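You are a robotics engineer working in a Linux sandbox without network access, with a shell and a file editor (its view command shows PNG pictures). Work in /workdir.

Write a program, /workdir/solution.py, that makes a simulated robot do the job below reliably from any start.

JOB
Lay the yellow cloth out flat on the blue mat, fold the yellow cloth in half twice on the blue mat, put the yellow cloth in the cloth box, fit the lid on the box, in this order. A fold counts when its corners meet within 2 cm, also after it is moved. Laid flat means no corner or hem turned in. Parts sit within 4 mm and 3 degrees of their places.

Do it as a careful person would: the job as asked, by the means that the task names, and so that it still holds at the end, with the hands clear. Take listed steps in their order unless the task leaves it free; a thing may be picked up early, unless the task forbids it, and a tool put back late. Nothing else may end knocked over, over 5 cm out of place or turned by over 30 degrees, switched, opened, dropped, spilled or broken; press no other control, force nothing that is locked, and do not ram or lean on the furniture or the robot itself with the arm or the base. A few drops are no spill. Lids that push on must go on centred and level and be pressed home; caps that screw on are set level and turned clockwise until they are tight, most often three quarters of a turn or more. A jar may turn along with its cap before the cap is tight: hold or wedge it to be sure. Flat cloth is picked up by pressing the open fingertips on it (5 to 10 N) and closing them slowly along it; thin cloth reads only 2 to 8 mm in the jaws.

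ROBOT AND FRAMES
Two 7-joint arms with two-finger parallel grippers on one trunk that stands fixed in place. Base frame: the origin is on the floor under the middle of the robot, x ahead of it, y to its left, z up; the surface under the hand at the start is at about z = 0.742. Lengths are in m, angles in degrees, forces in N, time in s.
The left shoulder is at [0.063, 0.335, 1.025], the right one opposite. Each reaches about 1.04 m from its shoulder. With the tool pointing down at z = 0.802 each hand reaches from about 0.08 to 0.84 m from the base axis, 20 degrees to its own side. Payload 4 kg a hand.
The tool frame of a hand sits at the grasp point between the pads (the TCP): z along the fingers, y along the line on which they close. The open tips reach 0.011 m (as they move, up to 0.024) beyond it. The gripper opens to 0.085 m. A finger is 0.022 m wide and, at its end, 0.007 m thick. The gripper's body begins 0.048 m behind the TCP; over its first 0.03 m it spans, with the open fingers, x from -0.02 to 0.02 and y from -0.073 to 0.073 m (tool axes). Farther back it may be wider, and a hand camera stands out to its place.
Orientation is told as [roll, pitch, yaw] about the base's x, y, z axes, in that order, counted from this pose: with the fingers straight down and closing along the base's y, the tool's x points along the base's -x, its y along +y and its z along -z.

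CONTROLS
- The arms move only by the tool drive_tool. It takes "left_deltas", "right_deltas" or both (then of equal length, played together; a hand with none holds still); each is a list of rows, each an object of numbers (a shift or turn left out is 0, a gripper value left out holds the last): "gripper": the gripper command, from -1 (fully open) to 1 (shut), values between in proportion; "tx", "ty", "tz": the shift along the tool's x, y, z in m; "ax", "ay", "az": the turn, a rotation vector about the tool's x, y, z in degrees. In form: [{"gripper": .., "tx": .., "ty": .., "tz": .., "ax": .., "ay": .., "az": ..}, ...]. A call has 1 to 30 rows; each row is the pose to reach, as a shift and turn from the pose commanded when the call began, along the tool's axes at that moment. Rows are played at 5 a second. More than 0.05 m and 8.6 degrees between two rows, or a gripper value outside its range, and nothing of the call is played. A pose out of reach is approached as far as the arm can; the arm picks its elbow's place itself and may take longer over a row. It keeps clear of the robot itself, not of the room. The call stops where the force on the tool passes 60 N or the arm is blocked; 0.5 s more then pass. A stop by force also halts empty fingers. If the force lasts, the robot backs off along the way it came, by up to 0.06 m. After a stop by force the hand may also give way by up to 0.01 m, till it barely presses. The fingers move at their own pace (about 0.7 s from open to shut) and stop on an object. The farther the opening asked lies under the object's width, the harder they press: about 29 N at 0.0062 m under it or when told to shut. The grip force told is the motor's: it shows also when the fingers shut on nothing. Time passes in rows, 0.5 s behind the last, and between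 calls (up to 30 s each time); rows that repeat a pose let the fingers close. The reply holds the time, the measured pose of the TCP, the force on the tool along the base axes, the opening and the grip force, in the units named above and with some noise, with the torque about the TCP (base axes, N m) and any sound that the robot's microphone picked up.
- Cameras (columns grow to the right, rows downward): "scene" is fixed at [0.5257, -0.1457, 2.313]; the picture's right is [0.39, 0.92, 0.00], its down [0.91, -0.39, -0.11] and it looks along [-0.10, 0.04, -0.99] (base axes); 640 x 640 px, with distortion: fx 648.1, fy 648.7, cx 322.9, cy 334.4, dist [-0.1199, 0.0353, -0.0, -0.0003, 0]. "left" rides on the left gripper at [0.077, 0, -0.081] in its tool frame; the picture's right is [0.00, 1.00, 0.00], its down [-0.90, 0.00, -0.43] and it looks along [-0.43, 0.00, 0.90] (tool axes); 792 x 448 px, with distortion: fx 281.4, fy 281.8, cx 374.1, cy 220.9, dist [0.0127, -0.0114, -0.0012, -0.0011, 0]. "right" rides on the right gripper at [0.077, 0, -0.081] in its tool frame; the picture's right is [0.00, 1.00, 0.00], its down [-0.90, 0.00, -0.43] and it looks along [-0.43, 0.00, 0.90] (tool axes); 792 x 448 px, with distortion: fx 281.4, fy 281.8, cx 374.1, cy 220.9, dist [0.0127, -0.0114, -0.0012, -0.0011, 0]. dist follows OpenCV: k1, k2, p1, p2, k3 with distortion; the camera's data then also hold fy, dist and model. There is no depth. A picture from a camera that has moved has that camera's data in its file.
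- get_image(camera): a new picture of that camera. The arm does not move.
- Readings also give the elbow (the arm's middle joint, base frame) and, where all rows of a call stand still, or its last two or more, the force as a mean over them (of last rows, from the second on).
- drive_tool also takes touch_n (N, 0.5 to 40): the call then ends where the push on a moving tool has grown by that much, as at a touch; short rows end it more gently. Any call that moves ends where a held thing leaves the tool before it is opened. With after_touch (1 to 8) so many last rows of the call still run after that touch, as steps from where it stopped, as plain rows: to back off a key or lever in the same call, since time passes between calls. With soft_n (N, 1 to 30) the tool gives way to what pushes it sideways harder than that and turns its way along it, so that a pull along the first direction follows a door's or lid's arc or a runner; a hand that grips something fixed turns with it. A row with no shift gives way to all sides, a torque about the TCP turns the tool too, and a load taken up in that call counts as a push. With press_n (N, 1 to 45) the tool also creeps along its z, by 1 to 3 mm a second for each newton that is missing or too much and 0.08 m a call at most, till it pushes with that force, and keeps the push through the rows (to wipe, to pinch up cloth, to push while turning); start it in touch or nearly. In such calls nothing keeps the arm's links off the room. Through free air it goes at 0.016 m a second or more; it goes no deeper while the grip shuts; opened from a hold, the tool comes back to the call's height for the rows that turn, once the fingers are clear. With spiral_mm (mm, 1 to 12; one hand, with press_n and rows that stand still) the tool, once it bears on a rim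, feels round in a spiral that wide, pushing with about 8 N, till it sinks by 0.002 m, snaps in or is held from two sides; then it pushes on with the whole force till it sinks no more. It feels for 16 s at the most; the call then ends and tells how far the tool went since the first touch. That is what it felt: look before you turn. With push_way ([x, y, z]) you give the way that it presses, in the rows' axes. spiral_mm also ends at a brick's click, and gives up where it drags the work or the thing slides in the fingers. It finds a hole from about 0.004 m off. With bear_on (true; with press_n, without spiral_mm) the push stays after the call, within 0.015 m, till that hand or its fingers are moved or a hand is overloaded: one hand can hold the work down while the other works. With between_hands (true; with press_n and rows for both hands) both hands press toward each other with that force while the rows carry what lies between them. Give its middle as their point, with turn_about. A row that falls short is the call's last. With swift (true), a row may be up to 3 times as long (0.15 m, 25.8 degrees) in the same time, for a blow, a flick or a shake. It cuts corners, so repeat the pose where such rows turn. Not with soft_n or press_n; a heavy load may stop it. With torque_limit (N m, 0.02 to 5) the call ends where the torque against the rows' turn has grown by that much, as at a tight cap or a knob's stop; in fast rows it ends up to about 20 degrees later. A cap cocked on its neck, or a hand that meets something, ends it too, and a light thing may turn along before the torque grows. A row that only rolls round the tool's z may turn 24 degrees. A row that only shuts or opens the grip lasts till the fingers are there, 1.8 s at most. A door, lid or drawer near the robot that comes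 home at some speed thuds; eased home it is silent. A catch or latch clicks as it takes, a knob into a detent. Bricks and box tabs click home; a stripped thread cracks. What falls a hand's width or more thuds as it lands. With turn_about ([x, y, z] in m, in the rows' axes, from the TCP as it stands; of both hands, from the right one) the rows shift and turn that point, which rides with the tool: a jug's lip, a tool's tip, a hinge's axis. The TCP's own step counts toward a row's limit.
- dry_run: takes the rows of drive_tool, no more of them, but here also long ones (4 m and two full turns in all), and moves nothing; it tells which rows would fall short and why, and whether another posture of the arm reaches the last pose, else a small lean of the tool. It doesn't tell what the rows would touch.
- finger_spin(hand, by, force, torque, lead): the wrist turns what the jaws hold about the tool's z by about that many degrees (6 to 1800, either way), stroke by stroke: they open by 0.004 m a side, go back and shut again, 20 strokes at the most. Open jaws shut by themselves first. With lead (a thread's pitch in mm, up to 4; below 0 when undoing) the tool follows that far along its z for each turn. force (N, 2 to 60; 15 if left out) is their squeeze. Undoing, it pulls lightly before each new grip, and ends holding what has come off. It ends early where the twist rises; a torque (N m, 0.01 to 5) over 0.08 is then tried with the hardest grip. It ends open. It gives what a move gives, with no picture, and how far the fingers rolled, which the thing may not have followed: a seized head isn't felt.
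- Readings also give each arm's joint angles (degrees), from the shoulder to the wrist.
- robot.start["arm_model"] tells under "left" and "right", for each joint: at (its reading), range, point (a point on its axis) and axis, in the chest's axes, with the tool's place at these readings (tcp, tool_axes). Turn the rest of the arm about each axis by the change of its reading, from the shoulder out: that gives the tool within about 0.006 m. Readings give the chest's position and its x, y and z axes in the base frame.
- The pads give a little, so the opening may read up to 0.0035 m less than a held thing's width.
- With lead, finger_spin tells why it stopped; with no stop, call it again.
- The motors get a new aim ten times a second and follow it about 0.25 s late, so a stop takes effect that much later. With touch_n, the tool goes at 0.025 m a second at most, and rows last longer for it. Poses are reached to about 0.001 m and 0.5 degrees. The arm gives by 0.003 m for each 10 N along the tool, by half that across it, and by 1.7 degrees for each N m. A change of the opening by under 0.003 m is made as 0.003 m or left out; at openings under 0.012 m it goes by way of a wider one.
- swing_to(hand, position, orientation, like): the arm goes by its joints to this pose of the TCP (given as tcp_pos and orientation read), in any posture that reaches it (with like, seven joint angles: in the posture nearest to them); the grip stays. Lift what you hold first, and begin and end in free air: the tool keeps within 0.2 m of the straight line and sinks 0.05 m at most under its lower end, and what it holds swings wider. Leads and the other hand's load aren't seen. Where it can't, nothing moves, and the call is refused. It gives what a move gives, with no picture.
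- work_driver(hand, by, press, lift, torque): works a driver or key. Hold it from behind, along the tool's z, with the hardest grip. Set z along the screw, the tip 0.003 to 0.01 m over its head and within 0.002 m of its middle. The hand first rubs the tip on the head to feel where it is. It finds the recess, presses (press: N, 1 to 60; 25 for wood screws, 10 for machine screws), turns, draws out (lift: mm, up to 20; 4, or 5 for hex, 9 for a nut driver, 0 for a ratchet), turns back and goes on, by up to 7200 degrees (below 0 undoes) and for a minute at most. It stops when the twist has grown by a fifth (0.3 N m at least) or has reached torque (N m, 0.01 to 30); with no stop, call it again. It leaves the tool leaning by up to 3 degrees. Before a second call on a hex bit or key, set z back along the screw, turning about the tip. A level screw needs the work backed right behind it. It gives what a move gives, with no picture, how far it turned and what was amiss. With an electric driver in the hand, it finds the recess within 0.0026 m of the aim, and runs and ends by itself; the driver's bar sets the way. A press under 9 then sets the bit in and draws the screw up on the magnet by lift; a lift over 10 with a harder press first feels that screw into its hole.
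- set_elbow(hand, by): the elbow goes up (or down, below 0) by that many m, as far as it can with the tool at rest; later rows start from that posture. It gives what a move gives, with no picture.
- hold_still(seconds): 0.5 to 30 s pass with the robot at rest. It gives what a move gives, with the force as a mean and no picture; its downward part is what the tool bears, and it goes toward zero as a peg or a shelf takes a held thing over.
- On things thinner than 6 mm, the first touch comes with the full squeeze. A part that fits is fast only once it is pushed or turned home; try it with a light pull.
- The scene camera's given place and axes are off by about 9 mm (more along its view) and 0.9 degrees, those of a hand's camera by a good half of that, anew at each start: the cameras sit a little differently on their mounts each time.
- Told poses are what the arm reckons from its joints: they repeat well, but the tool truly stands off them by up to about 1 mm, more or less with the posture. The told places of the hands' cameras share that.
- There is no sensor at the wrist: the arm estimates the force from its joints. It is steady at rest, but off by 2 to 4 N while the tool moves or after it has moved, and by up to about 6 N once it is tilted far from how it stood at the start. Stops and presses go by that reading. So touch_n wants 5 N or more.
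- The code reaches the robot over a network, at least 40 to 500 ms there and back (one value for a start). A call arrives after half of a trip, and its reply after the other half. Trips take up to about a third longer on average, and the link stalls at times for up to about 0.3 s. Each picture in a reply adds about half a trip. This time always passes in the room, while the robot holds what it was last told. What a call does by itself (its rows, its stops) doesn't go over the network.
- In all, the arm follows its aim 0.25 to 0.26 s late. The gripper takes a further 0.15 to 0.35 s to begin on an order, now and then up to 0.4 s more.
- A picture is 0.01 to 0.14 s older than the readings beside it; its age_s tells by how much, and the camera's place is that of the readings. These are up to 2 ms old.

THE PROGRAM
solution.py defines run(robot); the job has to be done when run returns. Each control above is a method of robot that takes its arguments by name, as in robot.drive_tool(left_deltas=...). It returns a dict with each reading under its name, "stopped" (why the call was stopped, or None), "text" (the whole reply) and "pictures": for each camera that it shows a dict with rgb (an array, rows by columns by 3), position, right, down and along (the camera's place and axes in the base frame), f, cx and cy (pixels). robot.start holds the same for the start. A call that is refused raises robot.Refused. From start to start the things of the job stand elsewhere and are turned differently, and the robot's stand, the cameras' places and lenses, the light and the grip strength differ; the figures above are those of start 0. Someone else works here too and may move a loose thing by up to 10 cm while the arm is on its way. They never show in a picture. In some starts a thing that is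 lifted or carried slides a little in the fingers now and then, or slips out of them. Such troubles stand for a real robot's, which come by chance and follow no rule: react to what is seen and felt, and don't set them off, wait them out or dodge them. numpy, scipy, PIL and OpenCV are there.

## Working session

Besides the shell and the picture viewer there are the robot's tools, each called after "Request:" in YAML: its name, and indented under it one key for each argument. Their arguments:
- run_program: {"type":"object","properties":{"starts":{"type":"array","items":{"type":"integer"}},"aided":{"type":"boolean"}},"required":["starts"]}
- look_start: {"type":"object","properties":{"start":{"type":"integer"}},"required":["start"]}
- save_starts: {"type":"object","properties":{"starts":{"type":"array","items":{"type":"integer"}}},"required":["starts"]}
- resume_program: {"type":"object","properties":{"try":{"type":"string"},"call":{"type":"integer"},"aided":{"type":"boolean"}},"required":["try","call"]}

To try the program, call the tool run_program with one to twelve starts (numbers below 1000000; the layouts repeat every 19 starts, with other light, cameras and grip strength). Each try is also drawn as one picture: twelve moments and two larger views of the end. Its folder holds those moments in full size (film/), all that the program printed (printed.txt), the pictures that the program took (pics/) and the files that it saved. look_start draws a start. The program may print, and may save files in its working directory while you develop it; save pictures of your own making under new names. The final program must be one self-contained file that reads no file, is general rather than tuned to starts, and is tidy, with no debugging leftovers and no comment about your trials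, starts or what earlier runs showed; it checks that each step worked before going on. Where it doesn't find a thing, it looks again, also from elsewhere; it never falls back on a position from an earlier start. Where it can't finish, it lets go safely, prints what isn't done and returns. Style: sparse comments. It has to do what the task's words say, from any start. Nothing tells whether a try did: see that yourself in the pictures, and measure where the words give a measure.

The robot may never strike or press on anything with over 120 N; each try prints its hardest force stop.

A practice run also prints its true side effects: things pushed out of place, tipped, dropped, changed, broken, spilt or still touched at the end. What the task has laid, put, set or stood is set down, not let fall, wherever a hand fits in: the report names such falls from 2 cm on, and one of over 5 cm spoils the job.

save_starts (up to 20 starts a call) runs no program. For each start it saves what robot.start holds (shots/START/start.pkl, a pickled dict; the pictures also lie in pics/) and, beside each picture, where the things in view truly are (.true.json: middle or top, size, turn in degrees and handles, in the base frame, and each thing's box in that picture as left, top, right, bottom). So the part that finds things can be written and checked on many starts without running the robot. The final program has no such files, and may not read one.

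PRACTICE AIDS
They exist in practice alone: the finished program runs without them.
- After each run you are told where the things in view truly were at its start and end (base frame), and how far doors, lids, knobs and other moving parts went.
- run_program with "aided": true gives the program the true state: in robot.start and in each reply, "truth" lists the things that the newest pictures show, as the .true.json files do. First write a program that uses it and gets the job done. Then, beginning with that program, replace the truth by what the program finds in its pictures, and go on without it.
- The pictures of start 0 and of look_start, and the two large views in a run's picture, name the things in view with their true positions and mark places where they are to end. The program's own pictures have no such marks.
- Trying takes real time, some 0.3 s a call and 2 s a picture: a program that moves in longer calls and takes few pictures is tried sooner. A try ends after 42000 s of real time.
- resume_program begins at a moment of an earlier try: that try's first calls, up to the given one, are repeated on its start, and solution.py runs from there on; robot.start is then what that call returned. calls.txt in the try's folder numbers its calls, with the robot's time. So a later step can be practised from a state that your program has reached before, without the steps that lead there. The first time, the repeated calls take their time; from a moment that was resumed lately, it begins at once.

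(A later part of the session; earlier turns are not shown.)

```bash
cd /workdir && cat src/a_*.py src/b_*.py src/c_*.py
```

```text
"""Lay the cloth flat, fold it twice, put it in its box and fit the lid.

Places are in the mat's frame: origin at its middle, x away from the robot, y to the left,
z the height over the mat. A hand's place is that of its closed fingertips.
"""
import re
from collections import namedtuple
from contextlib import suppress
from itertools import permutations, product

import cv2
import numpy as np
from scipy.optimize import least_squares
from scipy.spatial.transform import Rotation

HANDS = ("left", "right")
SIDE = {"left": 1, "right": -1}
OTHER = {"left": "right", "right": "left"}

TABLE_Z = 0.742
MAT = (0.487, 1.02)
TABLE_EDGE = -MAT[0] / 2
CLOTH = 0.355
BOX, BOX_HEIGHT = 0.25, 0.045
LID, LID_HEIGHT, LID_PLUG = 0.254, 0.010, 0.006
SIGN_X, SIGN_TOP = 0.195, 0.38

TIP, FINGER = 0.025, 0.022
WRIST = 0.335
UPPER_ARM, FOREARM = 0.421, 0.314
OPEN = 0.085
DOWN = np.diag([-1.0, 1.0, -1.0])

# Balls that cover wrist, knuckles and camera: x, y, z in the tool's frame, and radius.
HULL = np.array([(0, 0, z, 0.046) for z in (-0.1, -0.15, -0.2, -0.25, -0.3)] + [(0, y, -0.06, 0.024) for y in (-0.05, 0, 0.05)]
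                + [(0.082, y, -0.095, 0.023) for y in (-0.022, 0, 0.022)])


class Trouble(Exception):
    """A step did not work; it may be tried again."""


class Slipped(Trouble):
    """Something has left the fingers."""


class Misfolded(Trouble):
    """The fold is no good; the cloth has to be laid flat again."""


def heading(degrees):
    return np.array([np.cos(np.radians(degrees)), np.sin(np.radians(degrees))])


def bearing(v):
    return np.degrees(np.arctan2(v[1], v[0]))


def norm(v):
    return np.linalg.norm(v, axis=-1)


def unit(v):
    return v / np.maximum(norm(v), 1e-9)[..., None]


def across(v):
    return np.stack([-v[..., 1], v[..., 0]], -1)


def wrap(angle, period):
    return (angle + period / 2) % period - period / 2


def turn_z(degrees):
    return Rotation.from_euler("z", degrees, degrees=True).as_matrix()


def at_height(xy, z):
    xy = np.asarray(xy, float)
    return np.concatenate([xy, np.broadcast_to(np.asarray(z, float)[..., None], xy.shape[:-1] + (1,))], -1)


class Frame:
    """The mat's frame within the base frame; it lies far ahead until the mat is found."""

    def __init__(self):
        self.origin, self.axes = np.array([1.0, 0.0, TABLE_Z]), np.eye(3)

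    def shift(self, centre, yaw):
        self.origin, self.axes = self.to_base(at_height(centre, 0)), self.axes @ turn_z(yaw)

    def to_base(self, points):
        return self.origin + np.asarray(points) @ self.axes.T

    def from_base(self, points):
        return (np.asarray(points) - self.origin) @ self.axes


# ---------------------------------------------------------------- moving

def spot(xy=None, z=None, yaw=None, grip=None, tilt=None):
    """A waypoint; what is left out stays. tilt: degrees that the wrist leans toward x and y."""
    nan = np.nan
    return np.array([*((nan, nan) if xy is None else xy[:2]), nan if z is None else z, nan if yaw is None else yaw,
                     *((nan, nan) if tilt is None else tilt), nan if grip is None else grip], float)


def finger_shortfall(width):
    """How much less far the tips reach at this opening than when shut."""
    return np.interp(width, [0, 0.02, 0.03, 0.04, 0.06, OPEN], [0, 0.0002, 0.0007, 0.0016, 0.005, 0.013])


class Arms:
    def __init__(self, robot, frame):
        self.robot, self.frame, self.reply = robot, frame, robot.start
        chest = np.array(robot.start["chest position"])
        self.shoulder = {h: chest + robot.start["arm_model"][h]["point"][1] for h in HANDS}
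        self.aim, self.at = {}, {}
        self.adopt()

    def measured(self, hand):
        turn = Rotation.from_euler("xyz", self.reply[hand + "_orientation"], degrees=True).as_matrix()
        return np.array(self.reply[hand + "_tcp_pos"], float), turn @ DOWN

    def tip(self, hand):
        position, axes = self.measured(hand)
        return self.frame.from_base(position + TIP * axes[:, 2])

    def width(self, hand):
        return self.reply[hand + "_grip_width"]

    def squeeze(self, hand):
        return self.reply[hand + "_grasp_force"]

    def force(self, hand):
        return np.array(self.reply[hand + "_force"]) @ self.frame.axes

    def adopt(self, hands=HANDS):
        """Take the measured poses as the commanded ones."""
        for h in hands:
            self.aim[h] = self.measured(h)
            turn = self.frame.axes.T @ self.aim[h][1] @ DOWN
            lean = np.degrees(np.arccos(np.clip(turn[2, 2], -1, 1))) * unit(turn[:2, 2])
            yaw = bearing((self.leaning(lean).T @ turn)[:, 0])
            near, grip = (self.at[h][3], self.at[h][6]) if h in self.at else (0.0, self.width(h))
            self.at[h] = spot(self.tip(h), self.tip(h)[2], near + wrap(yaw - near, 360), grip, lean)

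    @staticmethod
    def leaning(tilt):
        return Rotation.from_rotvec([-tilt[1], tilt[0], 0], degrees=True).as_matrix()

    def reaches(self, hand, tip, axes):
        """Whether the arm takes this pose, clear of the sign behind the mat."""
        foot, up = self.frame.from_base(tip), -axes[:, 2] @ self.frame.axes
        if foot[2] < SIGN_TOP and foot[0] + up[0] * max(0.08, 0.3 - foot[2]) > SIGN_X - 0.063:
            return False
        arm = tip - WRIST * axes[:, 2] - self.shoulder[hand]
        length = norm(arm)
        if length > 0.72:
            return False
        at_wrist = np.arccos(np.clip((length ** 2 + FOREARM ** 2 - UPPER_ARM ** 2) / (2 * length * FOREARM), -1, 1))
        return np.degrees(np.arccos(arm @ axes[:, 2] / length) - at_wrist) < 102

    def has_room(self, hand, tip, axes):
        """Whether the wrist is far enough from the shoulder for the elbow."""
        arm = tip - WRIST * axes[:, 2] - self.shoulder[hand]
        return norm(arm) > 0.265 and norm(arm - [0, 0, UPPER_ARM]) > 0.36

    def takes(self, hand, xy, yaw, tilt):
        """Whether the hand can stand on the mat like this."""
        pose = self.frame.to_base(at_height(xy, 0.01)), self.frame.axes @ self.leaning(tilt) @ turn_z(yaw) @ DOWN
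        return self.reaches(hand, *pose) and self.has_room(hand, *pose)

    def solve(self, hand, s):
        """The TCP's pose for a waypoint, with as much more lean as the arm needs."""
        tip = self.frame.to_base(s[:3])

        def axes(lean):
            return self.frame.axes @ self.leaning(s[4:6] + lean) @ turn_z(s[3]) @ DOWN

        if self.has_room(hand, tip, axes(0)):
            fits, way = self.reaches, unit(self.frame.from_base(self.shoulder[hand])[:2] - s[:2])
        else:
            fits, way = self.has_room, heading(0)
        low, high = 0.0, 0.0 if fits(hand, tip, axes(0)) else 70.0
        while high - low > 0.1:
            middle = (low + high) / 2
            low, high = (low, middle) if fits(hand, tip, axes(middle * way)) else (middle, high)
        return tip - TIP * axes(high * way)[:, 2], axes(high * way)

    def level_tilt(self, hand, xy, yaw, most=16):
        """The least lean that reaches xy and keeps both fingertips on the mat, or None."""
        tilts = (lean * heading(yaw) for lean in sorted(range(-most, most + 1, 2), key=abs))
        return next((tilt for tilt in tilts if self.takes(hand, xy, yaw, 0.95 * tilt)), None)

    def hand_gap(self, spots):
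        left, right = (position + HULL[:, :3] @ axes.T for position, axes in (self.solve(h, spots[h]) for h in HANDS))
        return (norm(left[:, None] - right) - HULL[:, 3, None] - HULL[:, 3]).min()

    def clearance(self, spots):
        """Roughly, the room left between the two hands and forearms."""
        wrists = {h: position - (WRIST - TIP) * axes[:, 2] for h in HANDS for position, axes in [self.solve(h, spots[h])]}
        passing = min(norm((np.linspace(wrists[h], self.shoulder[h], 30)[:18] - wrists[OTHER[h]])[:, :2]).min() for h in HANDS)
        return min(self.hand_gap(spots) - 0.008, passing - 0.095)

    def keep_apart(self, row, room):
        """The row, its hands leaning away from each other as far as this much room takes."""
        both = {**self.at, **row}
        way = unit(both["left"][:2] - both["right"][:2])
        for lean in range(0, 32, 2):
            leaning = {h: s + spot((0, 0), 0, 0, 0, SIDE[h] * lean * way) for h, s in row.items()}
            if self.hand_gap({**both, **leaning}) > room:
                if lean: dbg("LEAN", lean)  #DBG
                return leaning
        raise Trouble("the hands would meet")

    def rows_through(self, waypoints, step):
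        rows = [self.at]
        for waypoint in waypoints:
            last = rows[-1]
            end = {h: np.where(np.isnan(s), last[h], s) for h, s in waypoint.items()}
            count = max(self.row_count(h, last[h], end[h], step) for h in end)
            rows += [{h: (1 - u) * last[h] + u * end[h] for h in end} for u in np.linspace(0, 1, count + 1)[1:]]
        return rows[1:]

    def move(self, paths, step=0.045, **options):
        """Lead hands through their waypoints together. Returns whether a touch ended the move."""
        paths = {h: [p] if isinstance(p, np.ndarray) else list(p) for h, p in paths.items()}
        waypoints = [{h: p[min(k, len(p) - 1)] for h, p in paths.items()} for k in range(max(map(len, paths.values())))]
        room = min(0.006, self.hand_gap(self.at) - 0.001)
        rows = self.rows_through([self.keep_apart(row, room) for row in self.rows_through(waypoints, step)], step)
        while rows:
            stopped, played = self.play({h: [row[h] for row in rows[:30]] for h in paths}, options), 30
            if stopped and "touch_n" in options and "as was asked" in stopped:
                return True
            if stopped and "left the tool" in stopped and any(h + " hand" in stopped and self.at[h][6] > 0.04 for h in paths):
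                played = int(re.search(r"row (\d+)", stopped)[1]) - 1
            elif stopped:
                raise (Slipped if "left the tool" in stopped else Trouble)(stopped)
            rows = rows[played:]
        return False

    def row_count(self, hand, a, b, step):
        count = max(1, int(np.ceil(max(norm(b[:3] - a[:3]) / step, norm(b[3:6] - a[3:6]) / 7.5) - 1e-6)))
        while count < 200:
            poses = [self.solve(hand, s) for s in np.linspace(a, b, count + 1)]
            if all(norm(q[0] - p[0]) < 0.047 and np.trace(p[1].T @ q[1]) > 1 + 2 * np.cos(np.radians(7.8))
                   for p, q in zip(poses, poses[1:])):
                break
            count += 1 + count // 8
        return count

    @staticmethod
    def next_pose(last, wanted):
        """The wanted pose, turned no farther from the last than a row allows."""
        turn = Rotation.from_matrix(last[1].T @ wanted[1]).as_rotvec(degrees=True)
        axes = last[1] @ Rotation.from_rotvec(unit(turn) * min(norm(turn), 8.3), degrees=True).as_matrix()
        return wanted[0] + TIP * (wanted[1] - axes)[:, 2], axes

    def play(self, track, options):
        """Drive the rows of one call. Returns why it stopped, or None."""
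        rows, ends = {}, {}
        for h, spots in track.items():
            position, axes = self.aim[h]
            rows[h + "_deltas"] = []
            ends[h] = self.aim[h]
            for s in spots:
                ends[h] = self.next_pose(ends[h], self.solve(h, s))
                delta = [*(axes.T @ (ends[h][0] - position)),
                         *Rotation.from_matrix(axes.T @ ends[h][1]).as_rotvec(degrees=True),
                         np.clip(1 - 2 * s[6] / OPEN, -1, 1)]
                rows[h + "_deltas"].append(dict(zip(("tx", "ty", "tz", "ax", "ay", "az", "gripper"), map(float, delta))))
        try:
            self.reply = self.robot.drive_tool(**rows, **options)
        except self.robot.Refused as refusal:
            return str(refusal)
        stopped = self.reply["stopped"]
        for h, spots in track.items():
            self.aim[h], self.at[h] = ends[h], spots[-1].copy()
        dbg_move(self, track, options)  #DBG
        short = [h for h in track if norm(self.measured(h)[0] - ends[h][0]) > 0.015]
        if stopped or short:
            self.adopt(track)
            return stopped or f"the {short[0]} hand fell short"
        for h in track:
            if self.at[h][2] > 0.04 and norm(self.force(h)) < 5 and norm(self.measured(h)[0] - ends[h][0]) > 0.0015:
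                self.aim[h] = (self.measured(h)[0], ends[h][1])
        return None

    def wait(self, seconds):
        self.reply = self.robot.hold_still(seconds=seconds)

    def feel_round(self, hand):
        """Press lightly and feel in a spiral for the place where the held thing sinks in."""
        self.reply = self.robot.drive_tool(**{hand + "_deltas": [{"tz": 0.0}] * 3}, press_n=9, spiral_mm=5)
        self.adopt([hand])
        dbg("spiral", self.reply["text"][:300])  #DBG

    def swing_home(self, hand):
        """Bring the arm into a posture with its elbow out and room to turn the wrist."""
        side = SIDE[hand]
        position = self.shoulder[hand] + [0.32, -0.02 * side, 0.04]
        self.reply = self.robot.swing_to(hand=hand, position=[float(v) for v in position],
                                         orientation=[0, 0, 30 * side], like=[-38, 14, -50, 98, 11, 73, 130])
        self.at[hand][3] = 30 * side
        self.adopt([hand])

    def awkward(self, hand):
        _, lift, twist, *_ = self.reply[hand + "_joint angles"]
        return lift < 5 or not -85 < twist < -20


# ---------------------------------------------------------------- seeing

def yellowness(rgb):
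    return (np.minimum(rgb[..., 0], rgb[..., 1]) - rgb[..., 2]) / (rgb.sum(-1) + 45)


def blueness(rgb):
    return np.minimum(rgb[..., 2] - rgb[..., 0], 2.5 * (rgb[..., 2] - rgb[..., 1])) / (rgb.sum(-1) + 45)


def greenness(rgb):
    return (rgb[..., 1] - np.maximum(rgb[..., 0], rgb[..., 2])) / (rgb.sum(-1) + 45)


def paleness(rgb):
    return rgb.min(-1) / (rgb.max(-1) + 40)


class View:
    """A picture with its camera. mount: the camera's error (shift, turn), in its own axes."""

    def __init__(self, picture, frame, mount, hand=None):
        self.rgb = np.asarray(picture["rgb"], np.float32)
        self.frame, self.mount, self.hand = frame, mount, hand
        self.told = np.array(picture["position"]), np.array([picture[k] for k in ("right", "down", "along")])
        self.focal = np.array([picture["f"], picture.get("fy", picture["f"])])
        self.centre = np.array([picture["cx"], picture["cy"]])
        self.dist = np.array(picture.get("dist", np.zeros(5)), float)
        self.clear = np.ones(self.rgb.shape[:2], np.float32)
        if hand:
            self.mask_fingers()

    def mask_fingers(self):
        rgb = cv2.blur(self.rgb, (3, 3))
        dark = (rgb.max(-1) < 125) & (blueness(rgb) < 0.1) & (yellowness(rgb) < 0.12) & (greenness(rgb) < 0.1)
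        dark[:int(self.centre[1] + 0.1 * self.focal[1])] = False
        self.clear[cv2.dilate(cv2.morphologyEx(dark.astype(np.uint8), cv2.MORPH_OPEN, np.ones((7, 7))), np.ones((7, 7))) > 0] = 0
< truncated lines 351-487 >
...* 3))
            return np.concatenate([outline_gaps(m, s) / 0.001 for m, s in zip(marks, slabs)] + [priors])

        start = np.concatenate([[*s.centre * 1000, s.yaw, 0] for s in slabs] + [m * 1000 for m in mounts])
        residuals(least_squares(residuals, start, loss="soft_l1" if span > 0.01 else "cauchy", max_nfev=40).x)
        quality = [float(np.mean(abs(outline_gaps(m, s)) < 0.002)) * min(1.0, sum(len(x[3]) for x in m) / 50)
                   for m, s in zip(marks, slabs)]
    return quality


def whiteness(rgb):
    return rgb.min(-1) / 255


def is_pale(rgb):
    return paleness(rgb) > 0.55


def is_green(rgb):
    return greenness(rgb) > 0.1


def disc(radius, hole=0):
    """A kernel that averages over a disc or a ring; its radii are in cells."""
    distance = norm(np.stack(np.mgrid[-radius:radius + 1, -radius:radius + 1], -1))
    kernel = np.float32((distance < radius) & (distance >= hole))
    return kernel / kernel.sum()


def locate_mat(views):
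    grid = Grid((-1.0, -0.9), (0.15, 0.9), 0.008)
    centre, yaw, score = best_rectangle(grid, grid.share(views, lambda c: blueness(c) > 0.1), MAT, range(-20, 21))
    return Slab(centre, yaw, MAT, 0, 0) if score > 0.1 else None


def locate_lid(views):
    grid = Grid((-0.36, -0.66), (0.36, 0.7), 0.005)
    green = np.nan_to_num(grid.share(views, is_green, 0.025)) > 0.45
    centre, yaw, score = best_rectangle(grid, grid.share(views, is_pale, LID_HEIGHT), (LID, LID), range(-45, 45, 3),
                                        cv2.dilate(green.astype(np.uint8), np.ones((7, 7))) > 0)
    return Slab(centre, yaw, LID, LID_HEIGHT, LID_HEIGHT) if score > 0.5 else None


def locate_knob(view):
    grid = Grid((-0.3, -0.56), (0.2, 0.56), 0.003)
    green, pale = (np.nan_to_num(grid.share([view], test, 0.03)).astype(np.float32) for test in (is_green, is_pale))
    score = cv2.filter2D(green, -1, disc(8)) * (cv2.filter2D(pale, -1, disc(25, 16)) > 0.8)
    return grid.place(np.unravel_index(np.argmax(score), score.shape)) if score.max() > 0.25 else None


def locate_box(views, lid):
    grid = Grid((-0.36, -0.66), (0.36, 0.66), 0.005)
    allowed = (abs(grid.xy[..., 0]) < 0.2) & (abs(grid.xy[..., 1]) < 0.5) & (norm(grid.xy - lid.centre) > 0.18)
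    share = grid.share(views, lambda c: is_pale(c) | (yellowness(c) > 0.12), BOX_HEIGHT * 0.7)
    pale = np.nan_to_num(grid.share(views, is_pale, BOX_HEIGHT * 0.7))
    allowed &= cv2.blur(pale, (48, 48)) > 0.3
    centre, yaw, score = best_rectangle(grid, share, (BOX, BOX), range(-45, 45, 3), allowed)
    return Slab(centre, yaw, BOX, 0.002, BOX_HEIGHT) if score > 0.45 else None



SQUARE, HEM = 0.68, 0.6


def is_yellow(rgb):
    return yellowness(rgb) > 0.08


def hem_shadows(view, start, end, inward, z):
    """For each centimetre along an edge of the cloth: how far inward of this line the edge lies,
    a row of depths inward of the edge, and how much of a hem's thin shadow shows at each."""
    offsets, count = np.arange(-0.02, 0.06, 0.0005), round(norm(end - start) / 0.01)
    places = np.linspace(start, end, 10 * count)[:, None] + offsets[:, None] * inward
    rgb = view.sample(at_height(places, z))[0].reshape(count, 10, -1, 3).mean(1)
    yellow = rgb[..., 0] - rgb[..., 2]
    edges = offsets[np.argmax(yellow > 0.6 * np.percentile(yellow, 75, axis=1, keepdims=True), 1)]
    depths, red = offsets - edges[:, None], rgb[..., 0] / (np.median(rgb[:, -40:, :1], 1) + 1)
    return edges, depths, cv2.morphologyEx(red, cv2.MORPH_BLACKHAT, np.ones((1, 9))) * (depths > 0.0015)


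def hem_length(view, middle, inward):
    """How far apart the tips of the outermost hem are."""
    local = np.mgrid[-0.02:0.03:0.0005, -0.21:0.21:0.0005].T
    places = middle + local @ np.array([inward, across(inward)])
    cloth = local[is_yellow(view.sample(at_height(places, 0.001))[0]) & (places[..., 0] > TABLE_EDGE + 0.005)]
    return sum(side * cloth[np.argmax(cloth @ [-2.5, side]), 1] for side in (1, -1))


class Corner:
    """A tip of the outline: its place, the way into the cloth, and how square it is."""

    def __init__(self, xy, inward, score):
        self.xy, self.inward, self.score = xy, inward, score


class Shape:
    """The cloth's outline on the mat."""

    def __init__(self, views, z=0.002):
        self.views = views
        self.grid = Grid((TABLE_EDGE - 0.004, -0.56), (0.28, 0.52), 0.002)
        share = self.grid.share(views, is_yellow, z)
        mask = cv2.morphologyEx((np.nan_to_num(share) > 0.99).astype(np.uint8), cv2.MORPH_CLOSE, np.ones((3, 3)))
        contours = cv2.findContours(mask, cv2.RETR_EXTERNAL, cv2.CHAIN_APPROX_NONE)[0]
        contour = max(contours, key=cv2.contourArea, default=None)
        if contour is None or cv2.contourArea(contour) * self.grid.cell ** 2 < 0.002:
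            raise Trouble("the cloth is not in sight")
        self.mask = cv2.drawContours(np.zeros_like(mask), [contour], 0, 1, -1).astype(np.float32)
        self.outline = self.grid.place(contour[:, 0, ::-1])
        self.cover = self.mask.sum() * self.grid.cell ** 2 / CLOTH ** 2
        self.centre = self.grid.xy[self.mask > 0].mean(0)
        self.loose = np.maximum(self.mask, np.nan_to_num(share, nan=1) > 0).astype(np.float32)

    def sample(self, layer, points):
        cells = ((points - self.grid.low) / self.grid.cell)[..., ::-1].astype(np.float32)
        return cv2.remap(layer, cells.reshape(len(cells), -1, 2), None, cv2.INTER_LINEAR).reshape(cells.shape[:-1])

    def corners(self, radius=0.06):
        """The tips of the outline, the squarest first."""
        angles = np.arange(0, 360, 4)
        fan = heading(angles).T[:, None] * np.linspace(0.012, radius, 8)[:, None]
        cover, loose = (self.sample(m, self.outline[:, None, None] + fan).mean(-1) for m in (self.mask, self.loose))
        off = abs(wrap(angles[:, None] - angles, 360))
        wedge, flanks = off < 45, (off > 45) & (off < 90)
        score = cover @ (wedge / wedge.sum(0)) - loose @ ((off > 45) / flanks.sum(0))
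        best = score.max(1) * (self.outline[:, 0] > TABLE_EDGE + 0.007)
        found = []
        for i in np.argsort(-best):
            if best[i] > 0.2 and all(norm(self.outline[i] - c.xy) > 0.05 for c in found):
                found.append(Corner(self.outline[i], unit(cover[i] @ heading(angles).T), float(best[i])))
        return found

    def hem_near(self, xy):
        """The point of the outline nearest to xy."""
        point = self.outline[np.argmin(norm(self.outline - xy))]
        around = heading(np.arange(0, 360, 10)).T
        return Corner(point, unit(self.sample(self.mask, point + 0.02 * around[None])[0] @ around), 0.0)

    def hem_ends(self, corner):
        """Where the two hems beside a corner cease to run straight, as if there were corners."""
        loop = np.roll(self.outline, -np.argmin(norm(self.outline - corner.xy)), 0)
        for path in (loop, loop[::-1]):
            for k in range(20, len(path)):
                way = unit(path[k] - corner.xy)
                if abs((path[:k] - corner.xy) @ across(way)).max() > 0.014 or unit(path[k] - path[k - 12]) @ way < 0.85:
                    break
            yield Corner(path[k - 8], unit(across(way) * np.sign(corner.inward @ across(way)) - way), HEM)

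    def square_corner(self, corner):
        """Where the two hems beside a square corner meet; None if they are not about there."""
        hems = np.array([heading(bearing(corner.inward) + turn) for turn in (-45, 45)])
        xy = corner.xy
        for span in (0.035, 0.012):
            local = (self.outline - xy) @ hems.T
            beside = [local[(abs(local[:, k]) < span) & (abs(local[:, 1 - k] - span - 0.02) < 0.02), k] for k in (0, 1)]
            if min(map(len, beside)) < 8:
                return None
            xy = xy + np.array([np.median(b) - self.grid.cell / 2 for b in beside]) @ hems
        return Corner(xy, corner.inward, corner.score)

    def rectangle(self):
        """The rectangle that the outline follows best, its yaw within 45 degrees of zero."""
        yaw = wrap(cv2.minAreaRect(np.float32(self.outline * 1000))[2], 90)
        axes = np.array([heading(yaw), heading(yaw + 90)])
        low, high = np.percentile(self.outline @ axes.T, [6, 94], axis=0)
        return Slab((low + high) / 2 @ axes, yaw, high - low + self.grid.cell, 0, 0)

    def misfit(self, slab):
        """How far the outline and the rim of the slab are apart at worst."""
        corners = slab.corners()
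        gaps = norm(np.linspace(corners, np.roll(corners, 1, 0), 100).reshape(-1, 1, 2) - self.outline)
        return max(gaps.min(0).max(), gaps.min(1).max())

    def dog_ears(self):
        """The corners of a rectangular outline whose tips are turned in."""
        slab = self.rectangle()
        corners = [self.square_corner(c) or c for c in (Corner(xy, unit(slab.centre - xy), 1.0) for xy in slab.corners())]
        return [c for c in corners if ((self.outline - c.xy) @ c.inward).min() > 0.0077]

    def about_folded(self, times, misfit):
        """Whether the outline is about that of the cloth lying flat and folded so many times."""
        slab = self.rectangle()
        off = slab.size - CLOTH / np.array([(1, 1), (2, 1), (2, 2)][times])
        return abs(off).max() < 0.0105 and self.misfit(slab) < misfit and self.cover * 2 ** times > 0.955 and not self.overhangs()

    def folded(self, times):
        return self.about_folded(times, 0.014 + 0.004 * times) if times else self.about_folded(0, 0.014) and not self.dog_ears()

    def overhangs(self):
        return self.outline[:, 0].min() < TABLE_EDGE + 0.002


# ---------------------------------------------------------------- the job

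LID_PARK = np.array([-0.08, 0.43])
KNOB_HEIGHT, KNOB_GRIP = 0.038, 0.017
FROM_HEM, PINCH, RELIEF, STRIP = 0.016, 0.041, 0.004, 0.0085
FAR_HEM = 0.135
STEPS = ("laying the cloth flat", "the first fold", "the second fold", "putting the cloth in the box", "fitting the lid")

# How the hands lay a fold down: ahead and z. They drag it till its lowest layer has no slack.
FIRST_LAY = ((-0.16, 0.168), (-0.11, 0.152), (-0.03, 0.084), (0.02, 0.035), (0.065, 0.012))
SECOND_LAY = ((-0.165, 0.168), (-0.08, 0.149), (-0.005, 0.1), (0.045, 0.055), (0.078, 0.024), (0.11, 0.012))

# A pinch at a corner. inset: from the corner to the fingers. carry: the yaw at which the cloth leads to the other hand.
Hold = namedtuple("Hold", "yaw tilt inset carry cost")


class Job:
    def __init__(self, robot):
        self.robot, self.frame = robot, Frame()
        self.arms = Arms(robot, self.frame)
        self.mounts = {camera: np.zeros(6) for camera in ("scene",) + HANDS}
        self.lid = self.box = None
        self.lid_sag = 0.0
        self.held = {}
        self.done = 0

    def look(self, camera):
        picture = self.robot.get_image(camera=camera)["pictures"][camera]
        return View(picture, self.frame, self.mounts[camera], camera if camera in HANDS else None)

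    def bearing_from_shoulder(self, hand, xy):
        return bearing(xy - self.frame.from_base(self.arms.shoulder[hand])[:2])

    def easy_yaw(self, hand, xy, spare=25):
        """A yaw near zero that the wrist takes over xy."""
        side = SIDE[hand]
        return side * max(0.0, side * self.bearing_from_shoulder(hand, xy) + spare)

    def move(self, step=0.045, **paths):
        self.arms.move(paths, step)

    def rise(self, hand, z=0.11):
        return spot(z=max(z, self.arms.at[hand][2]))

    def travel(self, goals, z=0.09):
        """Take hands through free air to new places, one after the other where they would come close."""
        arms = self.arms
        start = {h: np.where(np.arange(7) == 2, max(z, at[2]), at) for h, at in arms.at.items()}
        end = {h: np.where(np.isnan(goals[h]), start[h], goals[h]) if h in goals else start[h] for h in HANDS}
        plans = [[start, end]] + [[start, {**start, h: end[h]}, end] for h in HANDS]
        plan = max(plans, key=lambda stages: min(0.03, *(arms.clearance({h: a[h] + u * (b[h] - a[h]) for h in HANDS})
                                                         for a, b in zip(stages, stages[1:]) for u in np.linspace(0.1, 0.9, 9))))
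        self.move(**{h: [stage[h] for stage in plan] for h in goals})

    def viewpoint(self, hand, xy, z=0.3):
        return spot(xy, z, self.easy_yaw(hand, np.array(xy), 10), OPEN, (0, 0))

    def park(self, hand):
        self.travel({hand: self.viewpoint(hand, (-0.1, 0.43 * SIDE[hand]))})

    # ------------------------------------------------------------ getting ready

    def get_ready(self):
        arms = self.arms
        with suppress(Trouble):
            self.move(**{h: spot(self.frame.from_base(arms.shoulder[h] + [0.32, -0.02 * SIDE[h], 0]), 0.31, grip=OPEN) for h in HANDS})
        for hand in HANDS:
            arms.swing_home(hand)
        views = [self.look(h) for h in HANDS]
        self.find_mat(views)
        self.find_box_and_lid()
        views += self.calibrate()
        self.refine_mat(views)

    def find_mat(self, views):
        mat = locate_mat(views) or locate_mat(views + [self.look("scene")])
        if mat is None:
            raise Trouble("the mat is not in sight")
        self.frame.shift(mat.centre, mat.yaw)
        self.refine_mat(views)

    def refine_mat(self, views):
        mat = Slab((0, 0), 0, MAT, 0, 0)
        if fit_slabs([(mat, views, blueness, 0.08)])[0] > 0.4:
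            self.frame.shift(mat.centre, mat.yaw)
            for slab in filter(None, (self.lid, self.box)):
                slab.centre, slab.yaw = (slab.centre - mat.centre) @ turn_z(mat.yaw)[:2, :2], slab.yaw - mat.yaw
        self.arms.adopt()
        dbg("mat", self.frame.origin, bearing(self.frame.axes[:, 0]), _T.get("blue mat"))  #DBG

    def find_box_and_lid(self):
        self.move(**{h: spot((-0.06, 0.3 * SIDE[h]), 0.33, self.easy_yaw(h, np.array([-0.06, 0.3 * SIDE[h]])), OPEN, (0, 0)) for h in HANDS})
        views = [self.look(h) for h in HANDS]
        self.lid = locate_lid(views)
        self.box = self.lid and locate_box(views, self.lid)
        if not self.box:
            raise Trouble("the box or its lid is not in sight")

    def calibrate(self):
        """Measure how the hand cameras sit, on the lid and on the box."""
        slabs = {"left": self.lid, "right": self.box}
        views = {h: [] for h in HANDS}
        for turn, z, aside in ((175, 0.27, 0), (100, 0.22, 0), (25, 0.27, 0.1), (25, 0.27, -0.1)):
            self.move(**{h: spot(s.centre + [0, aside], z, self.easy_yaw(h, s.centre, turn)) for h, s in slabs.items()})
            for h in HANDS:
                views[h].append(self.look(h))
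        for h, slab in slabs.items():
            fit_slabs([(slab, views[h], whiteness, 0.15)], [self.mounts[h]])
            dbg("calib", h, self.mounts[h], slab.centre, slab.yaw, slab.size)  #DBG
        dbg_truth(self.frame, "box lid"); dbg_truth(self.frame, "cloth box"); dbg_state(self)  #DBG
        return views["left"] + views["right"]
```

```bash
cd /workdir && sed -n 349,490p src/a_base.py
```

```text
        dark[:int(self.centre[1] + 0.1 * self.focal[1])] = False
        self.clear[cv2.dilate(cv2.morphologyEx(dark.astype(np.uint8), cv2.MORPH_OPEN, np.ones((7, 7))), np.ones((7, 7))) > 0] = 0

    def pose(self):
        position, axes = self.told
        return (self.frame.from_base(position + self.mount[:3] @ axes),
                Rotation.from_rotvec(self.mount[3:]).as_matrix() @ axes @ self.frame.axes)

    def project(self, points):
        position, axes = self.pose()
        c = (np.asarray(points) - position) @ axes.T
        depth = np.maximum(c[..., 2], 1e-3)
        x, y = c[..., 0] / depth, c[..., 1] / depth
        k1, k2, p1, p2, k3 = self.dist
        r2 = x * x + y * y
        gain = 1 + r2 * (k1 + r2 * (k2 + r2 * k3))
        pixels = np.stack([x * gain + 2 * p1 * x * y + p2 * (r2 + 2 * x * x),
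                           y * gain + p1 * (r2 + 2 * y * y) + 2 * p2 * x * y], -1) * self.focal + self.centre
        return np.where((r2 < 2.8)[..., None], pixels, -99.0)

    def sample(self, points):
        """Colours at a 2D array of places, and whether each is in plain sight."""
        pixels = self.project(points).astype(np.float32)
        return (cv2.remap(self.rgb, pixels, None, cv2.INTER_LINEAR, borderMode=cv2.BORDER_REPLICATE),
                cv2.remap(self.clear, pixels, None, cv2.INTER_LINEAR) > 0.99)

    def sight(self, points):
        """Lines of sight to places, in the camera's axes."""
        position, axes = self.pose()
        return (points - position) @ axes.T

    def land(self, sights, z):
        position, axes = self.pose()
        rays = sights @ axes
        return position[:2] + rays[..., :2] * ((z - position[2]) / rays[..., 2])[..., None]


class Grid:
    """Square cells on a level plane; rows run along x, columns along y."""

    def __init__(self, low, high, cell):
        self.low, self.cell = np.array(low, float), cell
        self.xy = np.stack(np.meshgrid(*[np.arange(a, b, cell) for a, b in zip(low, high)], indexing="ij"), -1)

    def place(self, row_column):
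        return self.low + np.asarray(row_column) * self.cell

    def share(self, views, test, z=0.0):
        """For each cell, the share of the views that see it in which it passes the test; NaN if unseen."""
        hits, seen = 0.0, 0.0
        for view in views:
            rgb, clear = view.sample(at_height(self.xy, z))
            hits, seen = hits + (test(rgb) & clear), seen + clear
        return np.where(seen > 0, hits / np.maximum(seen, 1), np.nan)


class Slab:
    """A level rectangle with upright sides from foot to top."""

    def __init__(self, centre, yaw, size, foot, top):
        self.centre, self.yaw, self.size = np.array(centre, float), float(yaw), np.ones(2) * size
        self.foot, self.top = foot, top

    def sides(self):
        for k in range(4):
            yield heading(self.yaw + 90 * k), self.size[k % 2] / 2, self.size[1 - k % 2] / 2

    def corners(self):
        return np.array([self.centre + out * reach + across(out) * half for out, reach, half in self.sides()])

    def distance(self, xy):
        """How far places lie outside the rim; below zero inside."""
        return np.max([(xy - self.centre) @ out - reach for out, reach, _ in self.sides()], 0)


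def best_rectangle(grid, share, size, yaws, allowed=True):
    """Centre, yaw and score of the rectangle that best covers the share and ends where it ends."""
    signed = np.nan_to_num(2 * share - 1).astype(np.float32)
    radius = int((np.hypot(*size) / 2 + 0.04) / grid.cell)
    offsets = np.stack(np.mgrid[-radius:radius + 1, -radius:radius + 1], -1) * grid.cell
    best = (None, 0.0, -1.0)
    for yaw in yaws:
        beyond = np.maximum(abs(offsets @ heading(yaw)) - size[0] / 2, abs(offsets @ heading(yaw + 90)) - size[1] / 2)
        inside, ring = (beyond < 0) & (beyond > -0.03), (beyond > 0) & (beyond < 0.03)
        kernel = (inside / inside.sum() - ring / ring.sum()) / 4 + (beyond < 0) / (beyond < 0).sum() / 2
        score = np.where(allowed, cv2.filter2D(signed, -1, kernel.astype(np.float32), borderType=cv2.BORDER_CONSTANT), -1)
        peak = np.unravel_index(np.argmax(score), score.shape)
        if score[peak] > best[2]:
            best = (grid.place(peak), yaw, float(score[peak]))
    return best


def outline_marks(views, slab, tone, step, span):
    """Where each view shows the slab's outline: (view, side, height, lines of sight)."""
    marks = []
    offsets = np.linspace(-span - 0.004, span + 0.004, int((span + 0.004) / 0.00025) + 1)
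    for view in views:
        eye = view.pose()[0]
        for k, (out, reach, half) in enumerate(slab.sides()):
            z = slab.foot if (eye[:2] - slab.centre) @ out > reach else slab.top
            line = slab.centre + out * reach + np.linspace(0.02 - half, half - 0.02, 24)[:, None] * across(out)
            rgb, clear = view.sample(at_height(line[:, None] + offsets[:, None] * out, z))
            level = tone(rgb)
            drop = level[:, :-16] - level[:, 16:]
            found = []
            for i, j in enumerate(drop.argmax(1)):
                if drop[i, j] > step and clear[i, j:j + 17].all():
                    slope = np.maximum(-np.diff(level[i, j:j + 17]), 0) ** 2
                    found.append(line[i] + out * (slope @ (offsets[j:j + 16] + 0.00025) / slope.sum()))
            if len(found) >= 4:
                marks.append((view, k, z, view.sight(at_height(found, z))))
    return marks


def outline_gaps(marks, slab):
    sides = list(slab.sides())
    return np.concatenate([(view.land(sights, z) - slab.centre) @ sides[k][0] - sides[k][1] for view, k, z, sights in marks])


def fit_slabs(jobs, mounts=()):
    """Fit slabs to their outlines, and with them the given camera mounts.

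    jobs: (slab, views, tone, step). Returns for each the share of its marks that lie on the outline."""
    slabs = [job[0] for job in jobs]
    sizes = [s.size.copy() for s in slabs]
    quality = [0.0] * len(jobs)
    for span in (0.02, 0.008, 0.004):
        marks = [outline_marks(views, slab, tone, step, span) for slab, views, tone, step in jobs]
        if any(len({m[1] for m in found}) < 3 for found in marks):
            return [0.0] * len(jobs)

        def residuals(v):
            priors = []
            for i, slab in enumerate(slabs):
                slab.centre, slab.yaw, slab.size = v[4 * i:4 * i + 2] / 1000, v[4 * i + 2], sizes[i] + v[4 * i + 3] / 1000
                priors.append(v[4 * i + 3])
            for i, mount in enumerate(mounts):
                mount[:] = v[4 * len(slabs) + 6 * i:][:6] / 1000
                priors += list(mount / ([0.005] * 3 + [0.01] * 3))
            return np.concatenate([outline_gaps(m, s) / 0.001 for m, s in zip(marks, slabs)] + [priors])

        start = np.concatenate([[*s.centre * 1000, s.yaw, 0] for s in slabs] + [m * 1000 for m in mounts])
```

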